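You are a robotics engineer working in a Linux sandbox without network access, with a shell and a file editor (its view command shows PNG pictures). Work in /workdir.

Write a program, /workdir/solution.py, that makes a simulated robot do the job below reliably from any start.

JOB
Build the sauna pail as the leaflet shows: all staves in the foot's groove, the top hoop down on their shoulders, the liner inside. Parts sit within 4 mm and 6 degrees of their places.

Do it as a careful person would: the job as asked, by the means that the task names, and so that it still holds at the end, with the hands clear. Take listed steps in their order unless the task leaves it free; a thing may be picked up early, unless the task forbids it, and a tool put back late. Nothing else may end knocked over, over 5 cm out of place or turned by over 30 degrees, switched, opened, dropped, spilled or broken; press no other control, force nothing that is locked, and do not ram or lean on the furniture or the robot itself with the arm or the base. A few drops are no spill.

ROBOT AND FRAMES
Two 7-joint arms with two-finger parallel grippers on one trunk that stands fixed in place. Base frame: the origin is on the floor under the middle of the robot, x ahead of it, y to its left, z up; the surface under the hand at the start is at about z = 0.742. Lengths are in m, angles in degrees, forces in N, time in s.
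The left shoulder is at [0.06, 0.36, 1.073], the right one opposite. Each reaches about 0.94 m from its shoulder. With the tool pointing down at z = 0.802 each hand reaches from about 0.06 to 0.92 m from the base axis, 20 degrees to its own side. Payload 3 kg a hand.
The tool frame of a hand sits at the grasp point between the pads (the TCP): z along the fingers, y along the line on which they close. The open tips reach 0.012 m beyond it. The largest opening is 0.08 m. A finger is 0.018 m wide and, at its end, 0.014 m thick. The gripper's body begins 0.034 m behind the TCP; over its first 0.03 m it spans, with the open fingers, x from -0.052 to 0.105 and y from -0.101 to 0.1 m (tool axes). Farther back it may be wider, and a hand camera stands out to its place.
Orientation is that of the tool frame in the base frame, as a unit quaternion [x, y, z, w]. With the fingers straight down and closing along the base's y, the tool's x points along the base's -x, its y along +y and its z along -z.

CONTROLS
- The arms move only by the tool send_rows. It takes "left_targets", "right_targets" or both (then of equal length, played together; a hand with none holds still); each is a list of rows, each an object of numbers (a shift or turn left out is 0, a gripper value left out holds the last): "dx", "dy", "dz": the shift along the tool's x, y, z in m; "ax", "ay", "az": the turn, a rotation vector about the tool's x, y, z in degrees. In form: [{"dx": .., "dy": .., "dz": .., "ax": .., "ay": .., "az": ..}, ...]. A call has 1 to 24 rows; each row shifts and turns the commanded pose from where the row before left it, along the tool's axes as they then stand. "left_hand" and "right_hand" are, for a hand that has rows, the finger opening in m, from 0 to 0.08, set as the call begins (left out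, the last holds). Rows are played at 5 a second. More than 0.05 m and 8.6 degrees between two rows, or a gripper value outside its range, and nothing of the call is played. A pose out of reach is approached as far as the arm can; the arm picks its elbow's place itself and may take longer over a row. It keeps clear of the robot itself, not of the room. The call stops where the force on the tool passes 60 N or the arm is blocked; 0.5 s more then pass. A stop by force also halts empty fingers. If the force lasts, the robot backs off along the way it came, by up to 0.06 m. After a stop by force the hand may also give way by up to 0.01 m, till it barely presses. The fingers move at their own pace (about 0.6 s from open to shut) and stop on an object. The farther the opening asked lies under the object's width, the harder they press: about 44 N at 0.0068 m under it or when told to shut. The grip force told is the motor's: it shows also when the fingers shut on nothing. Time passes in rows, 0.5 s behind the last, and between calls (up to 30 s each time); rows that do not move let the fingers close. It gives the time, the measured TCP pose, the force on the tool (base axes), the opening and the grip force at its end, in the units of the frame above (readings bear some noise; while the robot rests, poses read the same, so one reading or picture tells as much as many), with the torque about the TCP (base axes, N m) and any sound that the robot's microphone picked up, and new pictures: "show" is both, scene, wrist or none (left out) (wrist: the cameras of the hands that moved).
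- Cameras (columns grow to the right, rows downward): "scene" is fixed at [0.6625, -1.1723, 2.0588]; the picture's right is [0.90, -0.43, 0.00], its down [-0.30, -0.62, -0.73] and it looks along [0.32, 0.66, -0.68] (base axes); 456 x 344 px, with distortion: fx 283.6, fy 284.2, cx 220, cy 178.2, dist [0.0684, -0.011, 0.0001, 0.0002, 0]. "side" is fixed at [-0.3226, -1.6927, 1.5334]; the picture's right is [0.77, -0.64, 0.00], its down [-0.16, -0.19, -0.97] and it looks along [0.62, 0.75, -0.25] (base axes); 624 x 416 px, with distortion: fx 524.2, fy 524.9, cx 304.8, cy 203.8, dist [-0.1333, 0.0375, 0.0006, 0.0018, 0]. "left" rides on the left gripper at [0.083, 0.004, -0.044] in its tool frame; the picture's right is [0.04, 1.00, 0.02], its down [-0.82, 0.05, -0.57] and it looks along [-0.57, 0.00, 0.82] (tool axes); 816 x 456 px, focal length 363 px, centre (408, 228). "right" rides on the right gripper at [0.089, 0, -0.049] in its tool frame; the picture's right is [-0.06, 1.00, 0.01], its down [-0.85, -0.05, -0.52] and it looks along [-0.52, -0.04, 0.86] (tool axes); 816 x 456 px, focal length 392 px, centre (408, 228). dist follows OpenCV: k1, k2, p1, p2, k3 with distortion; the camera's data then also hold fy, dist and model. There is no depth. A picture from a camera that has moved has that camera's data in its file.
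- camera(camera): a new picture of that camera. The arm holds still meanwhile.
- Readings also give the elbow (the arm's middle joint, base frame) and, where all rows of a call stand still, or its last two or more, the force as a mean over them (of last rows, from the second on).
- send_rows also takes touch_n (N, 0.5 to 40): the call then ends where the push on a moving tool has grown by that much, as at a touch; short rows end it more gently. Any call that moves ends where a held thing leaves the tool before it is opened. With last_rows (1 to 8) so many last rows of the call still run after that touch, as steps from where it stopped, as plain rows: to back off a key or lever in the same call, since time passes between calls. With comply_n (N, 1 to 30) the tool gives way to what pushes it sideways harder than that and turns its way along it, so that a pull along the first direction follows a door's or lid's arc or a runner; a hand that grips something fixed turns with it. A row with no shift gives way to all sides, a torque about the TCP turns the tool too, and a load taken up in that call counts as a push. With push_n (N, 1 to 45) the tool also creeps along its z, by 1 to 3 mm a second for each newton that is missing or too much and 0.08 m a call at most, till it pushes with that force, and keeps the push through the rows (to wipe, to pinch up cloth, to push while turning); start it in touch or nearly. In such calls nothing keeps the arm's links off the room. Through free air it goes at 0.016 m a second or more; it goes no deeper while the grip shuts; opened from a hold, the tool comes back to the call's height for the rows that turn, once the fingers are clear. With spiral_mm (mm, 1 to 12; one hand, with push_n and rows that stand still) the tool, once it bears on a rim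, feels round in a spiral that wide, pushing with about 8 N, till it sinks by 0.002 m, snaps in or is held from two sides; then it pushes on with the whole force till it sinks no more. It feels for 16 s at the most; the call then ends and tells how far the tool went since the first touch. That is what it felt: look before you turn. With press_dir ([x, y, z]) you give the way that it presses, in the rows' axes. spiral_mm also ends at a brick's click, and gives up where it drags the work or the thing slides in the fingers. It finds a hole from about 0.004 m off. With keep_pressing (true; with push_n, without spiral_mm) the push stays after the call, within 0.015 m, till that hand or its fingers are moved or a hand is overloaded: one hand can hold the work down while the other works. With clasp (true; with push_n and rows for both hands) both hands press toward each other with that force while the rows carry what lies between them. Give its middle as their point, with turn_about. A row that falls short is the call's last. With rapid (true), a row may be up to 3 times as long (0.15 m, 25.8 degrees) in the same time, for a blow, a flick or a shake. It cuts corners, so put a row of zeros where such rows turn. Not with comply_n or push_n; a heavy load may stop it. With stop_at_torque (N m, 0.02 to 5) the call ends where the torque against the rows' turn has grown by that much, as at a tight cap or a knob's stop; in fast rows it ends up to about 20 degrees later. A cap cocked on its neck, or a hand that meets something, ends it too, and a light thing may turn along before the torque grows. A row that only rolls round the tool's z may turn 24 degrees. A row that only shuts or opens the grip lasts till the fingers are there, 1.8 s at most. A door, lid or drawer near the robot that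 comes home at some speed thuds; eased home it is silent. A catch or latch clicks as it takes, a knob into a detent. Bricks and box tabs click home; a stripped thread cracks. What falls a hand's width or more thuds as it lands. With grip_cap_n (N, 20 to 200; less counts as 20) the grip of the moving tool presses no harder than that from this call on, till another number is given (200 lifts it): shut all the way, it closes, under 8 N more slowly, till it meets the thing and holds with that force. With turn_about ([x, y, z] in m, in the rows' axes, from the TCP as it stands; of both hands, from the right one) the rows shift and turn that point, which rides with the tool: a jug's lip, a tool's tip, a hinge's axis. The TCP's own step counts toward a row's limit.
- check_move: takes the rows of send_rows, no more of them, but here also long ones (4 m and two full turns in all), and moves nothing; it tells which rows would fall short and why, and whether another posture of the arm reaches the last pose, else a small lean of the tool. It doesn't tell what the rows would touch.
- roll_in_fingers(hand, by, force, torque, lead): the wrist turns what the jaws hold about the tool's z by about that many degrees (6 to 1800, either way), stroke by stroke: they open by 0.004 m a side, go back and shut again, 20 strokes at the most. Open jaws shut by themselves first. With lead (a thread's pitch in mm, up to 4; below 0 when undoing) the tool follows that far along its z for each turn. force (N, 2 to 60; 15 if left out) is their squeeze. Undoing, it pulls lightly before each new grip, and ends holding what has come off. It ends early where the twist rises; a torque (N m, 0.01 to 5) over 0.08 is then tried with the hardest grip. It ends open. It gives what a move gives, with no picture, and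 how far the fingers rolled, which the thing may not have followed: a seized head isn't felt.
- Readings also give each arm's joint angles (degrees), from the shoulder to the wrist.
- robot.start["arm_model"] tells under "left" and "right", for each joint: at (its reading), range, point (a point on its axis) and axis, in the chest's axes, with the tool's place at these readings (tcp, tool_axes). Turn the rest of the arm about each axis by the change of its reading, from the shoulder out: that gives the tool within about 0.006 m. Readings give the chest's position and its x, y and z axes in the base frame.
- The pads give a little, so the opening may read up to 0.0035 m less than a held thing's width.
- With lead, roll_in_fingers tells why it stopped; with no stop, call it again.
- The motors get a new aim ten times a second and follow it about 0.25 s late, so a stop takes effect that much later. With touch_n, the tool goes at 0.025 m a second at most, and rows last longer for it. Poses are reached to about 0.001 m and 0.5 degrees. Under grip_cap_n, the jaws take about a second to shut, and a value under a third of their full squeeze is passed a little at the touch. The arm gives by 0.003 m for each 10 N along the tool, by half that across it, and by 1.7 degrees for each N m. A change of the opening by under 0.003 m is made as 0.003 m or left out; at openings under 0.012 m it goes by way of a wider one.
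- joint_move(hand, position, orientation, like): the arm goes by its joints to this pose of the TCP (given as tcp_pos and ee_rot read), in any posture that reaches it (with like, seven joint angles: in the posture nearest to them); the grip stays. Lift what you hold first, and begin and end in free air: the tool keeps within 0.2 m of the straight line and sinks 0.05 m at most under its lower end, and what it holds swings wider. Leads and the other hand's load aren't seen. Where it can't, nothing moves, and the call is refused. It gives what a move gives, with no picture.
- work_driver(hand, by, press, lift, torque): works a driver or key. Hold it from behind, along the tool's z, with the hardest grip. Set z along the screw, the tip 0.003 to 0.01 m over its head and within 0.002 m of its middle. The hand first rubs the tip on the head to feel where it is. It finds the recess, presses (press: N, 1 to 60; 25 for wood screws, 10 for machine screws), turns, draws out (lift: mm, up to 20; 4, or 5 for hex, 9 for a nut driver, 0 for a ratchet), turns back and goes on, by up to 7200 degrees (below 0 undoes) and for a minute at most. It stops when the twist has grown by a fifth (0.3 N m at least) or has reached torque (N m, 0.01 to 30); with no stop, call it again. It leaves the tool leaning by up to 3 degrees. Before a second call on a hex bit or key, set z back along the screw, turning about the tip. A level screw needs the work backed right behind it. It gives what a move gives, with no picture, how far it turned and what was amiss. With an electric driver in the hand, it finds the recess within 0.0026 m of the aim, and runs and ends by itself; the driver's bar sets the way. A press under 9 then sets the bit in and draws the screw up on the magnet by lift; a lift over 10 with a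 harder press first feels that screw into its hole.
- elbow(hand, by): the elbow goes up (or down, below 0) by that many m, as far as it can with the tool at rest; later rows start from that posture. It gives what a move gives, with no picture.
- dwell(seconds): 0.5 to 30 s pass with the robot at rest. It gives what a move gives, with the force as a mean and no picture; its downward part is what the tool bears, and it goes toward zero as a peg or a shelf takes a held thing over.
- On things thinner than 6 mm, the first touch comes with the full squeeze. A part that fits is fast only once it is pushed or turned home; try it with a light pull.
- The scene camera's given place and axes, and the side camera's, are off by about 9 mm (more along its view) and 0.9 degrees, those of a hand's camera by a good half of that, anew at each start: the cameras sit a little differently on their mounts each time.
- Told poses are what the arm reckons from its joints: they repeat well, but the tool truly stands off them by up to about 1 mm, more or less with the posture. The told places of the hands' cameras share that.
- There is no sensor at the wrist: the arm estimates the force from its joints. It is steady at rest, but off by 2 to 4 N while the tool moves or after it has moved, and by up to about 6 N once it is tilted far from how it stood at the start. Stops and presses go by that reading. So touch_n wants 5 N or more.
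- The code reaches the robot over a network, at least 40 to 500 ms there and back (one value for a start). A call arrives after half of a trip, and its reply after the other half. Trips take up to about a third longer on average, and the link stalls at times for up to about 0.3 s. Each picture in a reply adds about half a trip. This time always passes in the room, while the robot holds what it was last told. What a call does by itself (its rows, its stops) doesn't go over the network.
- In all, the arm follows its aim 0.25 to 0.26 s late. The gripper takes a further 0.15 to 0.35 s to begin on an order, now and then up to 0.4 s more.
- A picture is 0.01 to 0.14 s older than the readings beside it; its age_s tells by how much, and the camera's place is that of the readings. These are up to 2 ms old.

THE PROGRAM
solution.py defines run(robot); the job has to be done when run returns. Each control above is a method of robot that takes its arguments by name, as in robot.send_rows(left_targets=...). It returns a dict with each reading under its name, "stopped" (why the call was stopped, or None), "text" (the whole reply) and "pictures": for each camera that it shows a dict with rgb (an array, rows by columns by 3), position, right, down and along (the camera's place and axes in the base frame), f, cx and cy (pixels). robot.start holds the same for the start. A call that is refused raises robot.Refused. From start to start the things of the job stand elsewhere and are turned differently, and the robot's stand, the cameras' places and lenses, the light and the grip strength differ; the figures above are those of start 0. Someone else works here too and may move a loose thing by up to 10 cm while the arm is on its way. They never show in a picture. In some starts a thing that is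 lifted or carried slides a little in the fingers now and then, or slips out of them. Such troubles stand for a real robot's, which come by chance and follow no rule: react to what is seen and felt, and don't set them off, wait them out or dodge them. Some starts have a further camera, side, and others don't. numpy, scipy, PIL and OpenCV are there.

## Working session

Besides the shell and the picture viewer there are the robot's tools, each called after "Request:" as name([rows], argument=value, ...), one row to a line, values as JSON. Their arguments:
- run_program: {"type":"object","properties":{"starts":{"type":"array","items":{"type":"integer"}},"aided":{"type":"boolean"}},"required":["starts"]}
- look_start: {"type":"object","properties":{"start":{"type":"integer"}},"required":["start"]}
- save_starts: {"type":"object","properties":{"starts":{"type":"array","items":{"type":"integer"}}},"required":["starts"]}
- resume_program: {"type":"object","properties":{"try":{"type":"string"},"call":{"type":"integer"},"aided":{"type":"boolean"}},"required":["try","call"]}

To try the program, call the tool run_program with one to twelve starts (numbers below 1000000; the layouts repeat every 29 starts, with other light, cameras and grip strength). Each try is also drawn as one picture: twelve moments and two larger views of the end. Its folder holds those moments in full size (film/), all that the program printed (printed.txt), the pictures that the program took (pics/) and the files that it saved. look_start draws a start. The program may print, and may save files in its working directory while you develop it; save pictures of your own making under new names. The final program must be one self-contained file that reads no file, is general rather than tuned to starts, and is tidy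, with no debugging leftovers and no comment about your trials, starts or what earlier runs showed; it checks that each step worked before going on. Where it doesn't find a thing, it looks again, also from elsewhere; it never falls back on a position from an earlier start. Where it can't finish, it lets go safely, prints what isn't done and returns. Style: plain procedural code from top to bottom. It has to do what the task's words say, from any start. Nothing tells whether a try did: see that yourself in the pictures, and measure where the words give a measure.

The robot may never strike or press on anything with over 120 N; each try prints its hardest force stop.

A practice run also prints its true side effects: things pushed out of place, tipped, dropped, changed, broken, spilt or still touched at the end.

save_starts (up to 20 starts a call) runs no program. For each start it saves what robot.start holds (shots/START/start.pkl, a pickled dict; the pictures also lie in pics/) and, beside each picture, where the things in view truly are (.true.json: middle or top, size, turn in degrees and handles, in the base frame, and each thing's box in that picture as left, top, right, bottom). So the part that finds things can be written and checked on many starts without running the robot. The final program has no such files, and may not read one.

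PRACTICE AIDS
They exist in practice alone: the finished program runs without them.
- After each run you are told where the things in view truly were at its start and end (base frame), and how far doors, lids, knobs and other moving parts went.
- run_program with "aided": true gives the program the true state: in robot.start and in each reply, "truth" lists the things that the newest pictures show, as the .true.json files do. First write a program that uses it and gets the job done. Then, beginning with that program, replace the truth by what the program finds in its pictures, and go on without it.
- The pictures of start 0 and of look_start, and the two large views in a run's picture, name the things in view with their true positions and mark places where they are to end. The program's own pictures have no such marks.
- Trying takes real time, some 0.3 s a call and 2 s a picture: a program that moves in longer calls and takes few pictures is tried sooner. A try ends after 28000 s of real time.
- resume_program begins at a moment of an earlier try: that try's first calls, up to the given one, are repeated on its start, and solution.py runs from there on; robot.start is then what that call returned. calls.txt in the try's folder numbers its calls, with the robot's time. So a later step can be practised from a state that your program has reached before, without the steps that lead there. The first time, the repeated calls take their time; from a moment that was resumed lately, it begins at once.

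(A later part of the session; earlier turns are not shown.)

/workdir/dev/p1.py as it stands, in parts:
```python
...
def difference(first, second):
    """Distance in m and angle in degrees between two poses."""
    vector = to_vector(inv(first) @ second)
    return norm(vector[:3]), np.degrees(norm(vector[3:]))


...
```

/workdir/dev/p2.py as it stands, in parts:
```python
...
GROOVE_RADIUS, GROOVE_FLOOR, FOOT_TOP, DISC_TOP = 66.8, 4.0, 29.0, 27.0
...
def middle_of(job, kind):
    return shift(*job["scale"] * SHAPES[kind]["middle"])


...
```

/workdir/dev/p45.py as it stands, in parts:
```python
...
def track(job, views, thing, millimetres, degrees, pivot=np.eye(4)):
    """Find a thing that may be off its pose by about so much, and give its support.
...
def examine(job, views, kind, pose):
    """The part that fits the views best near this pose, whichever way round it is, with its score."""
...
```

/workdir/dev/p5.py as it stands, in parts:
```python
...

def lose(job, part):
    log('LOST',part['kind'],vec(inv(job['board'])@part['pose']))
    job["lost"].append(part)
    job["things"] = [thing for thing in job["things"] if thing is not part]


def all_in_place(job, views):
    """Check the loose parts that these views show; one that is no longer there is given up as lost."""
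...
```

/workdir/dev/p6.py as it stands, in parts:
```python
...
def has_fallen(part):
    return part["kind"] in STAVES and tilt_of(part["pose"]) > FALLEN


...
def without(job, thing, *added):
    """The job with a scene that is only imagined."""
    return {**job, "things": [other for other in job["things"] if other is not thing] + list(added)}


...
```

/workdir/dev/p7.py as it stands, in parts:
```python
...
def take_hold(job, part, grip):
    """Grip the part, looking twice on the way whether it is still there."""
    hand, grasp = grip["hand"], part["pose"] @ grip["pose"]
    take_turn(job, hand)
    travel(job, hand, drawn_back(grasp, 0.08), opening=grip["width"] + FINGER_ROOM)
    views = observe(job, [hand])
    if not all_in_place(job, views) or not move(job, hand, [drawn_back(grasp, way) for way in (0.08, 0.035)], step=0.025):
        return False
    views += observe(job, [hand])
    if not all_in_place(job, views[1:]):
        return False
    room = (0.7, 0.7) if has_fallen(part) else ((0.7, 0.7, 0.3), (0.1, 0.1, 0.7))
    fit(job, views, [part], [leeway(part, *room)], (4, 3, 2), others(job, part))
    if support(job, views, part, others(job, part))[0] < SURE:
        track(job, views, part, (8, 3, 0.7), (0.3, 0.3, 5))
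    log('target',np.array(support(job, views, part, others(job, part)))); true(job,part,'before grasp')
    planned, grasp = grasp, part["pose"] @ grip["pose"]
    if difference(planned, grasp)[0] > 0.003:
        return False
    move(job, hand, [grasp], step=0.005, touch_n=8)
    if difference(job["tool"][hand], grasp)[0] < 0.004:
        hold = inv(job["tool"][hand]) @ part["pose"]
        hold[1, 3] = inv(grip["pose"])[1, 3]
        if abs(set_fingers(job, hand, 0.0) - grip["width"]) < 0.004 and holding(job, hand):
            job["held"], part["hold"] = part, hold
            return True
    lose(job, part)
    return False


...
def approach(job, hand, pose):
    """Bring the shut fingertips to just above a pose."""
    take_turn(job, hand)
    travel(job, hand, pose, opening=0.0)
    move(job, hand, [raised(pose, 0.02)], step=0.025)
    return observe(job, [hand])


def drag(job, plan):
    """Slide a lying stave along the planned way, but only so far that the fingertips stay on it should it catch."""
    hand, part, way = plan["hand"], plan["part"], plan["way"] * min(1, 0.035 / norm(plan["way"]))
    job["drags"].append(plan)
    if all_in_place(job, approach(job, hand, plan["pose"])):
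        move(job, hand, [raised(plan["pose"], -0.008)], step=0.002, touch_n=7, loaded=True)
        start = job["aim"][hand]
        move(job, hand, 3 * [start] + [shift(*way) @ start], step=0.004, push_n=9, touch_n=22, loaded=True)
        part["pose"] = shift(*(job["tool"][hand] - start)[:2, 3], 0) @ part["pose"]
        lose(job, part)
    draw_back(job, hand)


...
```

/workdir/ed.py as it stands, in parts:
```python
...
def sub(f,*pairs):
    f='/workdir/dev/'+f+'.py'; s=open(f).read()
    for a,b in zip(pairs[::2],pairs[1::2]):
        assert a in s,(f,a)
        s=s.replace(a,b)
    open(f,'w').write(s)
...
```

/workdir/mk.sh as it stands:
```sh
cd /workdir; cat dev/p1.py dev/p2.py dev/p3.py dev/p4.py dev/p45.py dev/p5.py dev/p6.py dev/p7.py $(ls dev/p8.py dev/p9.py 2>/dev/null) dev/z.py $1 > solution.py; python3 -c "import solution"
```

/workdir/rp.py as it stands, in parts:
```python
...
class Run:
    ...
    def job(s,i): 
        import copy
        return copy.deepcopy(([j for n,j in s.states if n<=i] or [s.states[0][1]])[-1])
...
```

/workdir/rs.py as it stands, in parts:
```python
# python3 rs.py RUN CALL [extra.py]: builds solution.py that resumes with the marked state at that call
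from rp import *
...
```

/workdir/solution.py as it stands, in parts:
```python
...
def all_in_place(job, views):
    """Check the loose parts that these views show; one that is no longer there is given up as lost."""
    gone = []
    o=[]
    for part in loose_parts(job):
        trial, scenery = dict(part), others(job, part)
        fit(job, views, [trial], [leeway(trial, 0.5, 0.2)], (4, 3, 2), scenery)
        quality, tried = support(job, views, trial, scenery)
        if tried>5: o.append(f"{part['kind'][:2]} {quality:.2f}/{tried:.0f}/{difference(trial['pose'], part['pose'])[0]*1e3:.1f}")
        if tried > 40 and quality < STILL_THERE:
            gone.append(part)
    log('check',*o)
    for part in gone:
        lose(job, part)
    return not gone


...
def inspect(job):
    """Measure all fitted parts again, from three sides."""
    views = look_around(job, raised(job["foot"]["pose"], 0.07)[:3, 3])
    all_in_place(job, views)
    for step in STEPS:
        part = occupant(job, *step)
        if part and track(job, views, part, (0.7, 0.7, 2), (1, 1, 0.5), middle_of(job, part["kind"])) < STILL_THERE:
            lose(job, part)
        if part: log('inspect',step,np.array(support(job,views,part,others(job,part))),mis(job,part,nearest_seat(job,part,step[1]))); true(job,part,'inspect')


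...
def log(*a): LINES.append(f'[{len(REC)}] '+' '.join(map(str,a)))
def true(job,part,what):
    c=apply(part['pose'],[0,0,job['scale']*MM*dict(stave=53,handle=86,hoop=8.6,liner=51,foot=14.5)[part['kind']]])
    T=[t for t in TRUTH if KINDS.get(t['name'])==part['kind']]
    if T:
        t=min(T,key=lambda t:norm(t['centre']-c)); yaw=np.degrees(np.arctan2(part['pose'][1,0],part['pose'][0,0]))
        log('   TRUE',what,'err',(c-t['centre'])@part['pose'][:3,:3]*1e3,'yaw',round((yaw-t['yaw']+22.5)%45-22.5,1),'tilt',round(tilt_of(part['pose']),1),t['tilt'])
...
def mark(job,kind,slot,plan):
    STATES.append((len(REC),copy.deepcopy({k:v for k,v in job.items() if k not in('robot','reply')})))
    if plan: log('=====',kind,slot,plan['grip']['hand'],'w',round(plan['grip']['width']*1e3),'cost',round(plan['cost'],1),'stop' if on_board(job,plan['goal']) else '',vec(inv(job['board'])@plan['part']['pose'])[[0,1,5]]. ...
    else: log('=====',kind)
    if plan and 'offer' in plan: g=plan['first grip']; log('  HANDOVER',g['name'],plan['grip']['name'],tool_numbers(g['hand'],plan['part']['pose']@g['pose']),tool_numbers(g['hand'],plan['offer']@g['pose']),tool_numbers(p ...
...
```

```bash
cd /workdir && cat dev/p1.py dev/p2.py
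```

```text
"""Build the staved sauna pail: handle stave, seven staves, top hoop, liner."""
from itertools import product

import cv2
import numpy as np
from scipy.spatial import ConvexHull, cKDTree
from scipy.spatial.transform import Rotation

# The leaflet's order. Slot 0 is the far side of the foot; the others follow clockwise, seen from above.
STEPS = [("handle", 0)] + [("stave", slot) for slot in (1, 2, 3, 4, 7, 6, 5)] + [("hoop", None), ("liner", None)]
STAVES = ("stave", "handle")
KIT = {"stave": 8, "hoop": 1, "liner": 1}

HANDS = ("right", "left")
SIDE = {"left": 1.0, "right": -1.0}
OTHER = {"left": "right", "right": "left"}
UPPER_ARM, FOREARM, WRIST_OFFSET, HAND_LENGTH = 0.3266, 0.3928, 0.088, 0.2073
BENCH_HEIGHT = 0.742
TRAVEL_HEIGHT = 0.225                     # of the tool over the board
FINGER_ROOM, RELEASE_ROOM = 0.016, 0.010  # how much wider than a part the fingers open
SURE, FOUND, STILL_THERE = 0.6, 0.5, 0.35  # shares of a part's edges that the pictures have to confirm
FALLEN = 8                                # degrees of tilt from which a stave no longer stands
STOPOVER_COST = 5
SEARCH_ROUNDS = ((1.5, 0.0025), (1.0, 0.002), (0.6, 0.0015), (0.35, 0.001), (0.2, 0.0008))

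MM = 0.001
UP = np.array([0.0, 0.0, 1.0])
inv = np.linalg.inv
norm = np.linalg.norm


# ---------------------------------------------------------------- poses (4 x 4 matrices)

def frame(rotation, place):
    pose = np.eye(4)
    pose[:3, :3] = rotation
    pose[:3, 3] = place
    return pose


def shift(x, y, z):
    return frame(np.eye(3), (x, y, z))


def turn(axis, degrees):
    i, j = {"x": (1, 2), "y": (2, 0), "z": (0, 1)}[axis]
    pose = np.eye(4)
    pose[i, i] = pose[j, j] = np.cos(np.radians(degrees))
    pose[j, i] = np.sin(np.radians(degrees))
    pose[i, j] = -pose[j, i]
    return pose


def raised(pose, height):
    return shift(0, 0, height) @ pose


def drawn_back(pose, distance):
    """A tool pose moved as steeply upward as the pads can slide along what lies between them."""
    return shift(*distance * square_to(pose[:3, 1], UP)) @ pose


def apply(pose, points):
    return np.asarray(points) @ pose[:3, :3].T + pose[:3, 3]


def from_vector(vector):
    return frame(Rotation.from_rotvec(vector[3:]).as_matrix(), vector[:3])


def to_vector(pose):
    return np.r_[pose[:3, 3], Rotation.from_matrix(pose[:3, :3]).as_rotvec()]


def difference(first, second):
    """Distance in m and angle in degrees between two poses."""
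    vector = to_vector(inv(first) @ second)
    return norm(vector[:3]), np.degrees(norm(vector[3:]))


def angle_between(first, second):
    return np.degrees(np.arccos(np.clip(first @ second, -1, 1)))


def tilt_of(pose):
    return angle_between(pose[:3, 2], UP)


def unit(vectors):
    return vectors / np.maximum(norm(vectors, axis=-1, keepdims=True), 1e-12)


def square_to(axis, vector):
    """The direction nearest to the vector that is at right angles to the axis."""
    return unit(vector - (vector @ axis) * axis)


# ---------------------------------------------------------------- the arms

def shoulder(hand):
    return np.array([0.06, 0.36 * SIDE[hand], 1.073])


def tool_pose(place, heading, lean=(0.0, 0.0)):
    """Fingers down, turned by heading (0: camera toward the robot), then leaned about a level axis."""
    leaned = from_vector(np.r_[place, np.radians(lean), 0.0])
    return leaned @ turn("z", heading) @ turn("y", 180)


def middle_heading(hand, place):
    """The tool's heading at this place with the wrist in the middle of its roll."""
    out = place - shoulder(hand)
    return np.degrees(np.arctan2(out[1], out[0])) - 45 * SIDE[hand]


def tool_numbers(hand, pose):
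    """The inverse of tool_pose, with the heading on the branch that the wrist can reach."""
    axis = np.cross(-UP, pose[:3, 2])
    lean = unit(axis) * np.arctan2(norm(axis), -pose[2, 2])
    level = Rotation.from_rotvec(-lean).as_matrix() @ pose[:3, :3]
    middle = middle_heading(hand, pose[:3, 3])
    heading = np.degrees(np.arctan2(-level[1, 0], -level[0, 0]))
    return np.r_[pose[:3, 3], middle + (heading - middle + 180) % 360 - 180, np.degrees(lean[:2])]


def wrist_of(hand, pose):
    """With the elbow up: the wrist's middle in the tool frame, and the forearm's direction in the base frame."""
    along = pose[:3, 2]
    flange = pose[:3, 3] - HAND_LENGTH * along - shoulder(hand)
    wrist = flange - WRIST_OFFSET * square_to(along, flange)
    length = norm(wrist)
    bend = np.arccos(np.clip((length ** 2 + FOREARM ** 2 - UPPER_ARM ** 2) / (2 * length * FOREARM), -1, 1)) + 0.21
    forearm = unit(np.cos(bend) * wrist / length - np.sin(bend) * square_to(wrist / length, UP))
    return -HAND_LENGTH * UP - WRIST_OFFSET * square_to(along, forearm) @ pose[:3, :3], forearm


def spare_reach(hand, pose):
    """What is left at this pose of the arm's length (m), of the wrist's roll and of its bend and twist (degrees)."""
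    wrist, forearm = wrist_of(hand, pose)
    roll = np.degrees(np.arctan2(-wrist[1], wrist[0])) - 45 * SIDE[hand]
    bend = angle_between(forearm, pose[:3, 2])
    twist = angle_between(square_to(forearm, pose[:3, 2]), square_to(forearm, -UP))
    return (UPPER_ARM + FOREARM - norm(apply(pose, wrist) - shoulder(hand)), 164 - abs((roll + 180) % 360 - 180),
            min(bend, 135 - twist))


def note_reply(job, reply):
    """Keep the readings, with each tool's pose corrected by what its camera has measured of arm and fingers."""
    job["reply"] = reply
    for hand in HANDS:
        told = frame(Rotation.from_quat(reply[hand + "_ee_rot"]).as_matrix(), reply[hand + "_tcp_pos"])
        job["tool"][hand] = job["error"][hand] @ told @ job["fingers"][hand]


def command(job, control, **arguments):
    """Call one of the robot's controls. False if it was refused or stopped."""
    try:
        note_reply(job, getattr(job["robot"], control)(**arguments))
    except job["robot"].Refused as refusal:
        log('REFUSED',control,refusal)
        print("The robot refused a call:", refusal)
        return False
    return not job["reply"]["stopped"]


def between(hand, start, goals, step, degrees):
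    """Poses along straight legs through the goals, at most a step and so many degrees apart."""
    poses = [start]
    here = tool_numbers(hand, start)
    for goal in goals:
        there = tool_numbers(hand, goal)
        change = there - here
        count = int(max(1, np.ceil(norm(change[:3]) / step), np.ceil((abs(change[3]) + norm(change[4:])) / degrees)))
        for numbers in np.linspace(here, there, count + 1)[1:]:
            poses.append(tool_pose(numbers[:3], numbers[3], numbers[4:]))
        here = there
    return np.array(poses)


def as_rows(poses):
    rows = []
    for before, after in zip(poses, poses[1:]):
        vector = to_vector(inv(before) @ after)
        values = np.r_[vector[:3], np.degrees(vector[3:])]
        rows.append(dict(zip(("dx", "dy", "dz", "ax", "ay", "az"), map(float, values))))
    return rows


def move(job, hand, goals, step=0.04, degrees=8.0, opening=None, loaded=False, **options):
    """Play straight legs through the goals. False if the arm was stopped or fell short.

    Rows count from the commanded pose, which is not told. It is kept in job["aim"] and drawn
    toward the measured pose, except where the hand may be loaded and so stands off it.
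    """
    rows = as_rows(between(hand, job["aim"][hand], goals, step, degrees) @ inv(job["fingers"][hand]))
    if opening is not None:
        options[hand + "_hand"] = float(np.clip(opening, 0, 0.08))
    for first in range(0, len(rows), 24):
        if not command(job, "send_rows", **{hand + "_targets": rows[first:first + 24]}, **options):
            job["aim"][hand] = job["tool"][hand]
            return False
    lag = to_vector(inv(goals[-1]) @ job["tool"][hand])
    arrived = norm(lag[:3]) < (0.012 if loaded else 0.005) and norm(lag[3:]) < 0.05
    share = 0.0 if loaded and arrived else 0.3 if norm(lag[:3]) < 0.0013 and arrived else 1.0
    job["aim"][hand] = goals[-1] @ from_vector(share * lag)
    return arrived


def set_fingers(job, hand, opening):
    command(job, "send_rows", **{hand + "_targets": [{"dz": 0.0}], hand + "_hand": float(np.clip(opening, 0, 0.08))})
    return job["reply"][hand + "_gripper_width"]


def raise_elbow(job, hand):
    """The elbow wanders aside where the wrist nears a limit; bring it up again."""
    if 45 < abs(job["reply"][hand + "_joint angles"][2]) < 135:
        log('elbow',job['reply'][hand+'_joint angles'])
        command(job, "elbow", hand=hand, by=0.2)
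        log('elbow',job['reply'][hand+'_joint angles'])
        job["aim"][hand] = job["tool"][hand]


def unwind_shoulder(job, hand):
    """The first and third joints can turn half round against each other, which leaves them near their stops."""
    joints = np.array(job["reply"][hand + "_joint angles"])
    if abs(joints[2]) > 100:
        joints[:3] -= (180 * np.sign(joints[0]), 2 * joints[1], 180 * np.sign(joints[2]))
        command(job, "joint_move", hand=hand, position=job["reply"][hand + "_tcp_pos"],
                orientation=job["reply"][hand + "_ee_rot"], like=joints.tolist())
        log('UNWIND',joints,job['reply'][hand+'_joint angles'])
        job["aim"][hand] = job["tool"][hand]


def within_reach(hand, pose, height):
    """This pose at the given height, drawn toward the shoulder and rolled back as far as needed."""
    numbers = tool_numbers(hand, pose)
    numbers[2] = height
    for _ in range(200):
        pose = tool_pose(numbers[:3], numbers[3], numbers[4:])
        length, roll, _ = spare_reach(hand, pose)
        if length < 0.008:
            numbers[:2] -= 0.003 * unit((numbers[:3] - shoulder(hand))[:2])
        elif roll < 0:
            numbers[3] += 2 * np.sign(middle_heading(hand, numbers[:3]) - numbers[3])
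        else:
            break
    return pose


# ---------------------------------------------------------------- shapes of the kit
# Sizes are in mm for a kit of scale 1; the scale of the kit at hand is measured by the cameras.
# Each part's origin is the middle of its underside. A stave's shoulder faces its -y.

def rectangle_ring(outer_half, inner_half, outer_y, inner_y, z):
    return [(-outer_half, outer_y, z), (outer_half, outer_y, z), (inner_half, inner_y, z), (-inner_half, inner_y, z)]


def stave_ring(outer_y, inner_y, z):
    return rectangle_ring(27.15 - 0.414 * outer_y, 27.15 - 0.414 * inner_y, outer_y, inner_y, z)


def regular_ring(apothem, z, sides=8):
    angles = (np.arange(sides) + 0.5) * 2 * np.pi / sides
    radius = apothem / np.cos(np.pi / sides)
    return np.c_[radius * np.cos(angles), radius * np.sin(angles), np.full(sides, z)]


def block(x, y, half_x, half_y, bottom, top):
    return np.array([rectangle_ring(half_x, half_x, -half_y, half_y, z) for z in (bottom, top)]) + (x, y, 0)


def wall_pieces(rings):
    rings = np.array(rings)
    return [rings[:, [i - 1, i]] for i in range(rings.shape[1])]


def loft_edges(rings, closed=False, spacing=4.0):
    """Points on the edges of the skin over these rings: place, direction and both faces' normals."""
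    rings = np.array(rings, float)
    above, beside = np.roll(rings, -1, 0), np.roll(rings, -1, 1)
    normals = unit(np.cross(beside - rings, above - rings))
    edges = []
    for level, i in np.ndindex(rings.shape[:2]):
        top = level == len(rings) - 1 and not closed
        lower = normals[level - 1, i] if level or closed else -UP
        edges.append((rings[level, i], beside[level, i], lower, UP if top else normals[level, i]))
        if not top:
            edges.append((rings[level, i], above[level, i], normals[level, i - 1], normals[level, i]))
    samples = []
    for start, end, first, second in edges:
        count = int(round(norm(end - start) / spacing - 0.25))
        for part in (np.arange(count) + 0.5) / max(count, 1):
            samples.append([(start + part * (end - start)) * MM, unit(end - start), first, second])
    return samples


def make_shape(edges, pieces):
    """Edge points, the planes of the convex pieces, and a cloud of points on the surface."""
    planes, cloud, corners = [], [], []
    for piece in pieces:
        hull = ConvexHull(np.reshape(piece, (-1, 3)) * MM)
        planes.append(np.unique(hull.equations.round(6), axis=0))
        corners.append(hull.points[hull.vertices])
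        for a, b, c in hull.points[hull.simplices]:
            count = int(max(norm(b - a), norm(c - a), norm(c - b)) / (3 * MM)) + 1
            i, j = np.triu_indices(count + 1)
            cloud.append(a + np.outer(i, b - a) / count + np.outer(count - j, c - a) / count)
    cloud = np.vstack(cloud)
    cloud = cloud[np.unique((cloud / (4 * MM)).round(), axis=0, return_index=True)[1]]
    planes = np.array([np.resize(piece, (max(map(len, planes)), 4)) for piece in planes])
    middle = (cloud.min(0) + cloud.max(0)) / 2
    return {"edges": np.array(edges), "planes": planes, "corners": corners, "cloud": np.vstack([cloud] + corners),
            "middle": middle, "radius": norm(np.vstack(corners) - middle, axis=1).max()}


def make_shapes():
    stave = [stave_ring(*ring) for ring in ((-4.9, 4.9, 1.5), (-4.9, 4.9, 82.8), (-2.5, 4.9, 82.8),
                                            (-2.5, 4.9, 100), (0.4, 4.8, 105.6))]
    grip = [rectangle_ring(half, half, -2.0, 4.1, z)
            for half, z in ((14.2, 103), (14.2, 128), (18.2, 158), (16.5, 167), (9, 171.3))]
    band = [regular_ring(*point) for point in ((74.6, 0), (74.6, 29), (73, 29), (71.8, 26), (71.8, 4))]
    disc = [regular_ring(*point) for point in ((61.6, 4), (61.6, 24.7), (59.7, 27))]
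    hoop = [regular_ring(*point) for point in ((72.4, 0), (72.4, 17.2), (70.4, 17.2), (70.4, 0))]
    liner = [regular_ring(*point, 48) for point in ((52.8, 0), (56.9, 11.3), (59.45, 101.7), (56.5, 101.7), (56.2, 92))]
    rails = [block(x, y + side, 21.5, 3, 0, 16) for x in (-140, 140) for y in (-115, -51, 13, 77) for side in (-8.5, 8.5)]
    pad = [(y, 9.9, (0, 1, 0)) for y in np.arange(43, 49, 0.5)] + [(49.1, z, UP) for z in np.arange(-2, 9, 0.8)]
    nest = [block(79 * side, 0, 4, 19, 0, 10) for side in (-1, 1)] + [block(0, 79 * side, 19, 4, 0, 10) for side in (-1, 1)]
    hand = [block(0, 0, 38, 110, -130, -28), block(26, 0, 85, 45, -100, -22), block(0, 0, 60, 60, -260, -130)]
    hand += [block(0, 48 * side, 14, 22, -34, 15) for side in (-1, 1)]
    return {
        "pads": make_shape([[(9 * MM, side * y * MM, z * MM), along, (1, 0, 0), (0, 0, 1)] for side in (-1, 1) for y, z, along in pad],
                           [block(0, 45 * side, 8, 3, 0, 8) for side in (-1, 1)]),
        "grip": make_shape(loft_edges(grip), [grip[:2], grip[1:]]),
        "stave": make_shape(loft_edges(stave), [stave[:2], stave[2:]]),
        "handle": make_shape(loft_edges(stave) + loft_edges(grip), [stave[:2], stave[2:], grip[:2], grip[1:]]),
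        "foot": make_shape(loft_edges(band + disc, spacing=6), wall_pieces(band) + [disc]),
        "hoop": make_shape(loft_edges(hoop, closed=True, spacing=6), wall_pieces(hoop)),
        "liner": make_shape(loft_edges(liner, spacing=6), [np.array(liner)[:3, ::2]]),
        "rails": make_shape([], rails + nest),
        "hand": make_shape([], hand),
    }


SHAPES = make_shapes()
GROOVE_RADIUS, GROOVE_FLOOR, FOOT_TOP, DISC_TOP = 66.8, 4.0, 29.0, 27.0
SHOULDER, STAVE_TOP, HANDLE_TOP = 83.0, 106.0, 172.0
BOARD_MIDDLE, BOARD_HALF, BOARD_THICKNESS = np.array([0.0, -19.0]), np.array([366.0, 135.0]), 11.5
HOOP_RADIUS, HOOP_TOP = 71.4, 17.2
LINER_RADIUS, LINER_TOP, LINER_TAPER = 57.3, 102.0, 1.7


def kit_shift(job, x, y, z):
    return shift(*(job["scale"] * MM * np.array([x, y, z])))


def cloud_of(job, thing):
    return apply(thing["pose"], job["scale"] * SHAPES[thing["kind"]]["cloud"])


def middle_of(job, kind):
    return shift(*job["scale"] * SHAPES[kind]["middle"])


def off_board(job, points, margin=0.0):
    """Which points are not over the board, nor within so many mm of it."""
    local = apply(inv(job["board"]), points)[..., :2] / (job["scale"] * MM)
    return (abs(local - BOARD_MIDDLE) > BOARD_HALF + margin).any(-1)


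def gripper_boxes(job, hand, opening):
    """Lower and upper corners, in the tool frame, of the fingers (the first six), the body and the camera."""
    half = opening / 2 / MM
    boxes = []
    for wide, near, far, back, front in ((9, 0, 14, -5, 12), (10, 5, 20, -15, -5), (11, 8, 27, -34, -15)):
        boxes.append([(-wide, half + near, back), (wide, half + far, front)])
        boxes.append([(-wide, -half - far, back), (wide, -half - near, front)])
    mount = job["mount"][hand]["pose"]
    camera = mount[:3, 3] / MM - 16 * mount[:3, 2]
    boxes += [[(-22, -101, -44), (22, 101, -34)], [(-32, -104, -130), (32, 104, -44)],
              [(-52, -45, -84), (-30, 45, -44)], [(-50, -50, -200), (50, 50, -105)],
              [camera - (18, 15, 18), camera + (18, 15, 18)], [(30, -10, -95), (camera[0], 10, camera[2] + 5)]]
    return np.array(boxes) * MM



def arm_boxes(job, hand, pose, opening):
    """The gripper's boxes, followed by three for the wrist."""
    wrist = wrist_of(hand, pose)[0]
    middles = wrist + np.outer((-0.07, 0, 0.07), unit(np.cross(wrist, UP)))
    return np.concatenate([gripper_boxes(job, hand, opening), np.stack([middles - 0.045, middles + 0.045], 1)])


def corners_of(boxes):
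    return boxes[:, np.array(list(np.ndindex(2, 2, 2))), np.arange(3)]
```

```bash
cd /workdir && cat dev/p3.py dev/p4.py
```

```text
# ---------------------------------------------------------------- pictures

def make_view(job, camera, picture):
    """A picture with its lens data. For a hand's camera, the view's pose is that of the tool."""
    axes = np.array([picture["right"], picture["down"], picture["along"]], float).T
    told = frame(Rotation.from_matrix(axes).as_matrix(), picture["position"])
    image = cv2.GaussianBlur((np.asarray(picture["rgb"], np.float32) / 255 + 0.02) ** 0.7, (0, 0), 0.7)
    smooth = cv2.GaussianBlur(image, (0, 0), 1.0)
    green = (smooth[..., 1] - smooth[..., 0]) / (smooth[..., 1] + smooth[..., 0] + 0.1)
    view = {"camera": camera, "pose": told, "image": image,
            "green": np.clip((green - 0.02) / 0.04, 0, 1), "light": smooth.max(-1) > 0.35,
            "focal": np.array([picture["f"], picture.get("fy", picture["f"])]),
            "centre": np.array([picture["cx"], picture["cy"]]) - 0.5, "dist": picture.get("dist")}
    if camera in HANDS:
        first = inv(job["tool"][camera]) @ told
        mount = job["mount"].setdefault(camera, {"told": first, "pose": first})
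        view["told"] = told @ inv(mount["told"])
        view["pose"] = job["error"][camera] @ view["told"]
        view["tools"] = dict(job["tool"])
        view["openings"] = {hand: job["reply"][hand + "_gripper_width"] for hand in HANDS}
    return view


def eye_of(job, view):
    return view["pose"] @ job["mount"][view["camera"]]["pose"] if view["camera"] in HANDS else view["pose"]


def project(job, view, points, border=3):
    """Pixels of points in the base frame, and which of them are in the picture."""
    local = apply(inv(eye_of(job, view)), points)
    flat = local[..., :2] / np.maximum(local[..., 2:], 0.01)
    if view["dist"] is not None:
        square = np.minimum((flat ** 2).sum(-1, keepdims=True), 2.0)
        flat = flat * (1 + view["dist"][0] * square + view["dist"][1] * square ** 2)
    pixels = flat * view["focal"] + view["centre"]
    last = np.array(view["image"].shape[1::-1]) - 1
    return pixels, (local[..., 2] > 0.02) & ((pixels >= border) & (pixels <= last - border)).all(-1)


def look_up(layer, pixels, *channels):
    columns = np.clip(pixels[..., 0] + 0.5, 0, layer.shape[1] - 1).astype(int)
    return layer[(np.clip(pixels[..., 1] + 0.5, 0, layer.shape[0] - 1).astype(int), columns, *channels)]


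def find_board(job, views):
    """A rough pose of the foot from the green work board, or None."""
    xs, ys = np.arange(0.2, 1.4, 0.005), np.arange(-1.1, 1.1, 0.005)
    points = np.stack(np.broadcast_arrays(xs[:, None], ys[None, :], BENCH_HEIGHT + 0.012), -1)
    green, seen = np.zeros(points.shape[:2]), np.zeros(points.shape[:2])
    for view in views:
        pixels, inside = project(job, view, points)
        green += inside * look_up(view["green"], pixels)
        seen += inside
    green = (green / np.maximum(seen, 1)).astype(np.float32)
    ahead, left = np.mgrid[-55:56, -95:96] * 0.005
    best, pose = 0.15, None
    for yaw in np.arange(-30, 30.1, 1.5):
        depth, width = np.abs(np.tensordot(turn("z", -yaw)[:2, :2], [ahead, left], 1))
        board = (depth < 0.135) & (width < 0.366)
        around = (depth < 0.185) & (width < 0.416) & ~board
        match = cv2.filter2D(green, -1, board / board.sum() - around / around.sum(), borderType=cv2.BORDER_CONSTANT)
        if match.max() > best:
            best = match.max()
            pose = shift(*points[np.unravel_index(match.argmax(), match.shape)]) @ turn("z", yaw - 90) @ shift(0, 0.019, 0)
    return pose



# ---------------------------------------------------------------- fitting shapes to pictures

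def crosses(planes, points, eye):
    """Which lines from the points to the eye pass through one of these convex pieces."""
    near = np.tensordot(points, planes[..., :3], (1, 2)) + planes[..., 3] + 0.2 * MM
    far = planes[..., :3] @ eye + planes[..., 3] + 0.2 * MM
    part = near / np.where(near == far, 1e-9, near - far)
    enter = np.where(near > 0, np.where(far < 0, part, 2.0), 0.0).max(-1)
    leave = np.where(far > 0, part, 1.0).min(-1)
    return (enter < np.minimum(leave, 1.0)).any(-1)


def hidden(job, view, points, things):
    """Which points lie behind one of the things, the camera's own fingers or the other hand."""
    eye = eye_of(job, view)[:3, 3]
    covered = np.zeros(len(points), bool)
    for hand, opening in view["openings"].items():
        tool = view["pose"] if hand == view["camera"] else view["tools"][hand]
        boxes = gripper_boxes(job, hand, opening)[:6 if hand == view["camera"] else None]
        boxes = boxes + np.array([[-2, -0.5, -1], [2, 0.5, 1.5]]) * MM
        planes = np.array([np.c_[np.r_[-np.eye(3), np.eye(3)], np.r_[low, -high]] for low, high in boxes])
        covered |= crosses(planes, apply(inv(tool), points), apply(inv(tool), eye))
    rays = unit(points - eye)
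    for thing in things:
        shape = SHAPES[thing["kind"]]
        middle = apply(thing["pose"], job["scale"] * shape["middle"])
        close = ~covered & (norm(np.cross(rays, middle - eye), axis=1) < job["scale"] * shape["radius"])
        if close.any():
            local = apply(inv(thing["pose"]), np.vstack([points[close], eye])) / job["scale"]
            covered[close] = crosses(shape["planes"], local[:-1], local[-1])
    return covered


def edges_in_view(job, view, thing, things):
    """The thing's edge points that this view shows, and which of them are on its outline."""
    edges = SHAPES[thing["kind"]]["edges"]
    sight = unit(apply(inv(thing["pose"]), eye_of(job, view)[:3, 3]) - job["scale"] * edges[:, 0])
    first, second = (sight * edges[:, 2]).sum(1), (sight * edges[:, 3]).sum(1)
    outline = first * second < 0
    crease = (np.minimum(first, second) > 0.1) & ((edges[:, 2] * edges[:, 3]).sum(1) < 0.92)
    points = apply(thing["pose"], job["scale"] * edges[:, 0])
    shown = (outline | crease) & project(job, view, points)[1]
    if shown.any():
        shown[shown] = ~hidden(job, view, points[shown], things)
    return edges[shown], outline[shown]


def nearest_edges(job, view, thing, edges, reach):
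    """For each edge point the picture's edge within reach (pixels): its place, normal and strength (0 to 1)."""
    points = apply(thing["pose"], job["scale"] * edges[:, 0])
    pixels = project(job, view, points)[0]
    along = unit(project(job, view, points + MM * edges[:, 1] @ thing["pose"][:3, :3].T)[0] - pixels)
    across = along[:, ::-1] * (1, -1)
    offsets = np.arange(-np.ceil(reach) - 2, np.ceil(reach) + 2.1, 1.0 if reach > 4 else 0.5)
    profile = 0
    for aside in (-1.5, 0, 1.5):
        spots = (pixels + aside * along)[:, None] + offsets[:, None] * across[:, None]
        profile = profile + cv2.remap(view["image"], spots.astype(np.float32), None, cv2.INTER_CUBIC,
                                      borderMode=cv2.BORDER_REPLICATE) / 3
    pitch = offsets[1] - offsets[0]
    slope = norm(profile[:, 2:] - profile[:, :-2], axis=2) / (2 * pitch)
    before, here, after = slope[:, :-2], slope[:, 1:-1], slope[:, 2:]
    places = offsets[2:-2] + 0.5 * pitch * np.clip((after - before) / np.maximum(2 * here - before - after, 1e-9), -1, 1)
    strength = np.where((here > before) & (here >= after), here ** 2 / (here ** 2 + 0.015 ** 2), 0.0)
    best = np.arange(len(edges)), (strength * here ** 0.3 * np.exp(-1.5 * (places / reach) ** 2)).argmax(1)
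    return pixels + places[best][:, None] * across, across, strength[best] * (abs(places[best]) < reach)


def leeway(item, millimetres, degrees, pivot=np.eye(4), about=None):
    """How far a fit may take the pose of a thing, view or camera from a prior one, in the axes of a pivot on it."""
    spread = np.r_[np.broadcast_to(millimetres, 3) * MM, np.radians(np.broadcast_to(degrees, 3))]
    return {"item": item, "spread": spread, "pivot": pivot, "prior": item["pose"] if about is None else about}


def fit(job, views, things, leeways, reaches, scenery=(), scale_spread=1e-6):
    """Move what has leeway until the things' edges lie on the pictures' edges, searching within shrinking reaches."""
    size = 6 * len(leeways) + 1
    first_scale = job["scale"]
    for reach in reaches:
        matches = []
        for view in views:
            for thing in things:
                edges, outline = edges_in_view(job, view, thing, [*things, *scenery])
                edges, outline = (edges[outline], outline[outline]) if reach > 4 else (edges, outline)
                if len(edges) > 2:
                    found, across, strength = nearest_edges(job, view, thing, edges, reach)
                    matches.append((view, thing, edges[:, 0], found, across, strength * np.where(outline, 1.0, 0.5)))
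        for width in (0.6 * reach, 0.4 * reach, 0.3 * reach):
            stiffness = np.r_[np.ravel([way["spread"] for way in leeways]), scale_spread] ** -2.0
            offsets = [to_vector(inv(way["prior"] @ way["pivot"]) @ way["item"]["pose"] @ way["pivot"]) for way in leeways]
            normal, pull = np.diag(stiffness), -stiffness * np.r_[np.ravel(offsets), job["scale"] - first_scale]
            for view, thing, model, found, across, strength in matches:
                eye = eye_of(job, view)
                points = apply(thing["pose"], job["scale"] * model)
                local = apply(inv(eye), points)
                miss = ((found - project(job, view, points)[0]) * across).sum(1)
                rate = across * view["focal"] / local[:, 2:]
                rate = np.c_[rate, -(rate * local[:, :2]).sum(1) / local[:, 2]] @ eye[:3, :3].T
                rows = np.zeros((len(miss), size))
                rows[:, -1] = (rate @ thing["pose"][:3, :3] * model).sum(1)
                for index, way in enumerate(leeways):
                    for item, pose, sign in ((thing, thing["pose"], 1), (view, view["pose"], -1), (job["mount"][view["camera"]], eye, -1)):
                        if way["item"] is item:
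                            axes = pose @ way["pivot"]
                            push = sign * rate @ axes[:3, :3]
                            rows[:, 6 * index:6 * index + 6] = np.c_[push, np.cross(apply(inv(axes), points), push)]
                weights = strength / (1 + (miss / width) ** 2) ** 2 / (1.0 + 0.3 * reach) ** 2
                normal += rows.T @ (rows * weights[:, None])
                pull += rows.T @ (weights * miss)
            step = np.linalg.solve(normal, pull)
            job["scale"] += step[-1]
            for way, change in zip(leeways, step[:-1].reshape(-1, 6)):
                way["item"]["pose"] = way["item"]["pose"] @ way["pivot"] @ from_vector(change) @ inv(way["pivot"])


def support(job, views, thing, scenery=()):
    """The share of the thing's visible edges that the pictures confirm, and how many points were tried."""
    confirmed = tried = 0.0
    for view in views:
        edges, outline = edges_in_view(job, view, thing, [thing, *scenery])
        if len(edges):
            found, _, strength = nearest_edges(job, view, thing, edges, 2)
            miss = norm(found - project(job, view, apply(thing["pose"], job["scale"] * edges[:, 0]))[0], axis=1)
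            weights = np.where(outline, 1.0, 0.5)
            confirmed += weights @ (strength * np.exp(-0.5 * (miss / 0.8) ** 2))
            tried += weights.sum()
    return confirmed / (tried + 5), tried
```

```bash
cd /workdir && cat > fin.py <<'EOF'
import re,sys,ast
src=''.join(open(f'dev/{p}.py').read() for p in 'p1 p2 p3 p4 p45 p5 p6 p7'.split())
out=[]
for l in src.split('\n'):
    s=l.strip()
    if s.startswith(('log(','true(','mark(','JOB.','o=[]','if tried>5','if part: log(')): continue
    out.append(l.rstrip())
src='\n'.join(out)
src=re.sub(r'\n{4,}','\n\n\n',src)
src=re.sub(r'\n+(# -{20,})',r'\n\n\n\1',src).rstrip()+'\n'
open(sys.argv[1] if len(sys.argv)>1 else 'solution.py','w').write(src)
t=ast.parse(src)
names=[n.id for n in ast.walk(t) if isinstance(n,ast.Name) and isinstance(n.ctx,ast.Load)]
for n in t.body:
    if isinstance(n,ast.FunctionDef):
        if n.name not in names and n.name!='run': print('unused function',n.name)
        loads={m.id for m in ast.walk(n) if isinstance(m,ast.Name) and isinstance(m.ctx,ast.Load)}
        for a in n.args.args:
            if a.arg not in loads: print('unused arg',n.name,a.arg)
        for m in ast.walk(n):
            if isinstance(m,ast.Name) and isinstance(m.ctx,ast.Store) and m.id not in loads and m.id!='_': print('unused local',n.name,m.id)
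    if isinstance(n,ast.Assign):
        for m in ast.walk(n.targets[0]):
            if isinstance(m,ast.Name) and m.id not in names: print('unused const',m.id)
import builtins
defined={m.id for m in ast.walk(t) if isinstance(m,ast.Name) and isinstance(m.ctx,ast.Store)}|{m.name for m in ast.walk(t) if isinstance(m,(ast.FunctionDef,ast.ExceptHandler))}|{m.arg for m in ast.walk(t) if isinstance(m,ast.arg)}|{(a.asname or a.name) for m in ast.walk(t) if isinstance(m,(ast.Import,ast.ImportFrom)) for a in m.names}|set(dir(builtins))
print('undefined',set(names)-defined)
L=src.split('\n'); print(len(L),'lines; longest',max(map(len,L)),'; over 130:',sum(len(l)>130 for l in L))
EOF
python3 fin.py /tmp/final.py; grep -n "log\b\|true(\|mark(" /tmp/final.py; cat ed.py; cat lg2.sh; cat t36.py; ls runs | tail -20
```

```text
unused const FOOT_TOP
undefined set()
1681 lines; longest 141 ; over 130: 11
import re
def sub(f,*pairs):
    f='/workdir/dev/'+f+'.py'; s=open(f).read()
    for a,b in zip(pairs[::2],pairs[1::2]):
        assert a in s,(f,a)
        s=s.replace(a,b)
    open(f,'w').write(s)
def fn(f,name,new):
    f='/workdir/dev/'+f+'.py'; s=open(f).read()
    a=s.index('def %s('%name); m=re.compile(r'\n\n+(?=\S)|\n*\Z').search(s,a)
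    open(f,'w').write(s[:a]+new.strip('\n')+s[m.start():] if new else s[:a]+s[m.end():])
for d in "$@"; do echo "## $d"; awk '/TIPPING/{f=1} f' runs/$d/log.txt | grep -E "TIPPING|FAILED|LOST|SEARCHED|DRAG|PUT DOWN|SHORT|REFUSED|HANDOVER|ound|UNWIND|60 N|passed|blocked|SLOW|TROUBLE|CRASH|OPEN" | sed -E "s/  +/ /g; s/\[ /[/g; s/array//g; s/\{'stave': (.), 'hoop': (.), 'liner': (.)\}/\1\2\3/; s/\.,//g; s/(LOST [a-z]+ [^ ]+ [^ ]+).*/\1/; s/(HANDOVER .*\)) .*/\1/; s/(SHORT [^]]*\]).*/\1/; s/SEARCHED \[[^]]*\]/SEARCHED/" | cut -c1-130; done
from rp import *
import ut
ut.log=lambda *a:None
def flips(job,V,part):
    mid=middle_of(job,'stave'); out=[]; sc=without(job,part)
    for f in [np.eye(4)]+[turn(a,180) for a in 'xyz']:
        t={'kind':'stave','pose':part['pose']@mid@f@inv(mid)}
        q=track(sc,V,t,2,2,mid); out.append(f"{q:.2f}({(inv(job['board'])@t['pose'])[1,2]:+.0f}{t['pose'][2,1]:+.0f})")
    return ' '.join(out)
for d,n,sets in (('021_start45',288,[(281,284,287),(292,)]),('021_start45',323,[(333,336,339),(326,)]),('021_start40',315,[(197,200,203),(318,)]),('021_start40',332,[(325,328,331),(335,)]),('020_start45',398,[(391,394,397),(401,404)])):
    R=Run(d); job=R.job(n); part=[t for t in loose_parts(job) if has_fallen(t)][0]
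    for S in sets:
        S=[min(R.cams,key=lambda c:abs(c-i)) for i in S]
        V=line_up(job,[R.view(i,job) for i in S],part); print(d,S,flips(job,V,part))
017_start16
017_start3
017_start4
017_start5
017_start6
017_start7
017_start8
018_start3
019_start11
020_start29
020_start32
020_start33
020_start35
020_start37
020_start40
020_start43
020_start45
021_start29
021_start40
021_start45
```

```bash
cd /workdir && cp -r dev dev_bak4 && cat > /tmp/e.py <<'EOF'
import sys; sys.path.insert(0,'/workdir')
from ed import *
sub('p2','GROOVE_RADIUS, GROOVE_FLOOR, FOOT_TOP, DISC_TOP = 66.8, 4.0, 29.0, 27.0','GROOVE_RADIUS, GROOVE_FLOOR, DISC_TOP = 66.8, 4.0, 27.0')
sub('p5','''def lose(job, part):''','''def lies_reversed(job, views, part):
    """Whether close views show a fallen stave another way round than it seemed from afar; if so, its pose is corrected."""
    if part["kind"] != "stave" or not has_fallen(part) or job["held"]:
        return False
    quality = track(job, views, dict(part), 2, 2, middle_of(job, "stave"))
    best = examine(without(job, part), views, "stave", part["pose"])
    if difference(best["pose"], part["pose"])[1] < 90 or best["score"] < quality + 0.03:
        return False
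    log('REVERSED',round(quality,2),round(best['score'],2))
    part["pose"] = best["pose"]
    return True


def lose(job, part):''')
sub('p5','''    quality = track(job, views, dict(part), 2, 2, middle_of(job, "stave"))
    best = examine(without(job, part), views, "stave", part["pose"])
''','''    scene = without(job, part)
    quality = track(scene, views, dict(part), 2, 2, middle_of(job, "stave"))
    best = examine(scene, views, "stave", part["pose"])
''')
sub('p7','''    if not all_in_place(job, views[1:]):
''','''    if not all_in_place(job, views[1:]) or lies_reversed(job, views, part):
''','''    job["drags"].append(plan)
    if all_in_place(job, approach(job, hand, plan["pose"])):
''','''    views = approach(job, hand, plan["pose"])
    job["drags"].append(plan)
    if all_in_place(job, views) and not lies_reversed(job, views, part):
''')
EOF
python3 /tmp/e.py; sh mk.sh; cat rp.py ut.py; sh lg2.sh 020_start40 | head -30; sh lg2.sh 021_start45 | head -40
```

```text
from ut import *
def log(*a): print(*a)
def true(*a): pass
def mark(*a): pass
import ut
ut.log=log; ut.true=true; ut.mark=mark; ut.JOB=[]
np.set_printoptions(legacy='1.25')
class Run:
    """recorded try: .view(i,job) gives the view of call index i (0-based), .job(i) the last marked state before it"""
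    def __init__(s,d):
        s.d=d=glob.glob(f'/workdir/runs/{d}')[0]; s.start,s.rec,s.states=pickle.load(open(d+'/rec.pkl','rb'))
        fs=sorted((f for f in glob.glob(d+'/pics/*.png') if '/000_' not in f),key=lambda f:int(f.split('/')[-1].split('_')[0]))
        s.cams=[i for i,r in enumerate(s.rec) if r[0]=='camera']; s.files=dict(zip(s.cams,fs[-len(s.cams):]))
    def job(s,i): 
        import copy
        return copy.deepcopy(([j for n,j in s.states if n<=i] or [s.states[0][1]])[-1])
    def rgb(s,i): return cv2.imread(s.files[i])[...,::-1].copy()
    def view(s,i,job):
        j=i
        while j>=0 and s.rec[j][0] in('camera','check_move'): j-=1
        note_reply(job,s.rec[j][2] if j>=0 else s.start)
        c=s.rec[i][1]['camera']; rgb=s.rgb(i); v=make_view(job,c,{**s.rec[i][2]['pictures'][c],'rgb':rgb}); v['rgb']=rgb; v['i']=i; v['age']=s.rec[i][2]['pictures'][c].get('age_s')
        return v
    def truth(s,idx):
        T=[]
        for i in idx:
            for t in s.rec[i][2].get('truth',[]):
                if t['name'] in KIND and not any(b['name']==t['name'] and norm(np.subtract(b['centre'],t['centre']))<.003 for b in T): T.append(t)
        return [dict(kind=KIND[t['name']],pose=tp(t),t=t) for t in T]
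    def fresh(s):
        job=dict(tool={},mount={},error={h:np.eye(4) for h in HANDS},fingers={h:np.eye(4) for h in HANDS},aim={h:np.eye(4) for h in HANDS},random=np.random.default_rng(0),scale=1.0); note_reply(job,s.start)
        job['board']=find_board(job,[make_view(job,c,p) for c,p in s.start['pictures'].items()]); return job
import os,pickle,sys,time
os.environ['OMP_NUM_THREADS']='1';os.environ['OPENBLAS_NUM_THREADS']='1'
import glob
for _f in sorted(glob.glob('/workdir/dev/p[0-9]*.py')): exec(compile(open(_f).read(),_f,'exec'))
np.set_printoptions(suppress=True,linewidth=200,precision=2)
KIND={'long handle stave':'handle','pail stave':'stave','copper top hoop':'hoop','black pail liner':'liner','pail foot':'foot'}
def tp(t): return shift(t['centre'][0],t['centre'][1],t['foot_top_z'][0])@turn('z',t['yaw'])
def vec(P): v=to_vector(P); return np.r_[v[:3]*1e3,np.degrees(v[3:])]
def load(path):
    L=pickle.load(open(path,'rb'))
    job=dict(tool={},mount={},error={h:np.eye(4) for h in HANDS},fingers={h:np.eye(4) for h in HANDS},aim={h:np.eye(4) for h in HANDS},random=np.random.default_rng(0),scale=1.0)
    V=[];T=[]
    for e in L:
        job['reply']=e['reply']; job['tool']=e['tool']
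        v=make_view(job,e['camera'],e['picture']); v['rgb']=e['picture']['rgb']; V.append(v)
        for t in e['reply'].get('truth',[]):
            if not any(b['name']==t['name'] and b.get('centre')==t.get('centre') for b in T): T.append(t)
    k=[t['size'][0]/.732 for t in T if 'board' in t['name']] or [t['size'][2]/.172 for t in T if 'long' in t['name']]
    return job,V,[dict(kind=KIND[t['name']],pose=tp(t),t=t) for t in T if t['name'] in KIND],k[0]
def draw(job,view,things,scenery=(),z=2,crop=None):
    im=cv2.resize(np.ascontiguousarray(view['rgb'][...,::-1]),None,fx=z,fy=z,interpolation=cv2.INTER_CUBIC)
    for t in things:
        e,o=edges_in_view(job,view,t,[*things,*scenery])
        px=project(job,view,apply(t['pose'],job['scale']*e[:,0]))[0]
        for p,q in zip(px,o): cv2.circle(im,tuple(np.round(((p+.5)*z-.5)*16).astype(int)),14,(255,255,0) if q else (255,0,255),-1,cv2.LINE_AA,4)
    if crop is not None:
        c=(project(job,view,crop[0])[0]*z).astype(int); w,h=crop[1:]
        im=cv2.getRectSubPix(im,(w,h),(float(c[0]),float(c[1])))
    return im
def grid(ims,n=2,name='m.png'):
    ims=list(ims)
    while len(ims)%n: ims.append(ims[0]*0)
    cv2.imwrite(name,np.vstack([np.hstack(ims[i:i+n]) for i in range(0,len(ims),n)]))
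## 020_start40
## 021_start45
[268] TIPPING stave 1 [141.89 77.42 0.17 0.06 0.02 -0.21]
[273] FAILED False
[279] LOST stave [132.44 90.82
[288] SEARCHED 000 [([134 -30 24 2 126 125.])]
[288] DRAG right [-8.42 -149.76 -0.03] 8.7 [0.82 -0.12 0.79 -81.56 29.67 4.41]
[288] SLOW 90
[295] LOST stave [128.66 -63.42
[296] SHORT right [0.08 -1.21 6.65 -0.26 0.04 0.02]
[306] SEARCHED 000 [([129 -63 21 2 123 128.])]
[306] DRAG right [-5.55 -119.87 -0.02] 5.5 [0.78 -0.12 0.79 68.44 13.95 -5.51]
[312] LOST stave [125.59 -88.14
[323] SEARCHED 000 [([130 -64 20 -1 123 130.])]
[323] DRAG right [-0.46 -120. -0.02] 9.8 [0.78 -0.11 0.79 68.44 13.95 -5.51]
[329] LOST stave [128.91 -93.15
[330] SHORT right [0.37 0.65 9.46 0.06 0.07 -0.26]
[340] SEARCHED 000 [([129 -64 21 -1 124 129.])]
[340] DRAG right [-0.61 -120. -0.02] 14.6 [0.78 -0.11 0.79 68.44 13.95 -5.51]
[346] LOST stave [127.7 -94.46
[347] SHORT right [1.32 0.67 8.76 -0.03 0. -0.25]
[357] SEARCHED 000 [([129 -64 22 -1 124 128.])]
[357] DRAG right [-0.83 -120. -0.02] 19.4 [0.78 -0.11 0.79 68.44 13.95 -5.51]
[363] LOST stave [126.51 -95.76
[364] SHORT right [0.61 0.82 8.83 0.06 -0.52 -0.07]
[374] SEARCHED 000 [([128 -64 22 -1 124 129.])]
[374] DRAG right [-0.76 -120. -0.02] 24.6 [0.78 -0.11 0.79 68.44 13.95 -5.51]
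[380] LOST stave [127.05 -91.83
[381] SHORT right [0.28 0.44 12.42 0.14 -0.03 -0.18]
[391] SEARCHED 000 [([128 -65 22 -1 124 129.])]
[391] DRAG right [-0.64 -120. -0.02] 29.8 [0.78 -0.11 0.79 68.44 13.95 -5.51]
[397] LOST stave [125.86 -92.98
[398] SHORT right [-0.11 0.26 9.74 0.22 0.04 -0.29]
[408] SEARCHED 000 [([127 -64 22 -1 124 128.])]
[408] DRAG right [-0.56 -120. -0.02] 35.0 [0.78 -0.11 0.79 68.44 13.95 -5.51]
[414] LOST stave [125.55 -92.18
[415] SHORT right [-0.58 0.39 10.9 -0.18 0.13 0.35]
[425] SEARCHED 000 [([127 -65 22 -1 124 128.])]
[425] DRAG right [-1.21 -119.99 -0.02] 40.0 [0.78 -0.11 0.79 68.44 13.95 -5.51]
[431] LOST stave [125.25 -93.79
[432] SHORT right [0.79 0.25 10.25 0.16 -0.36 0.49]awk: fatal: cannot open file `runs/020_start40/log.txt' for reading: No such file or directory
```

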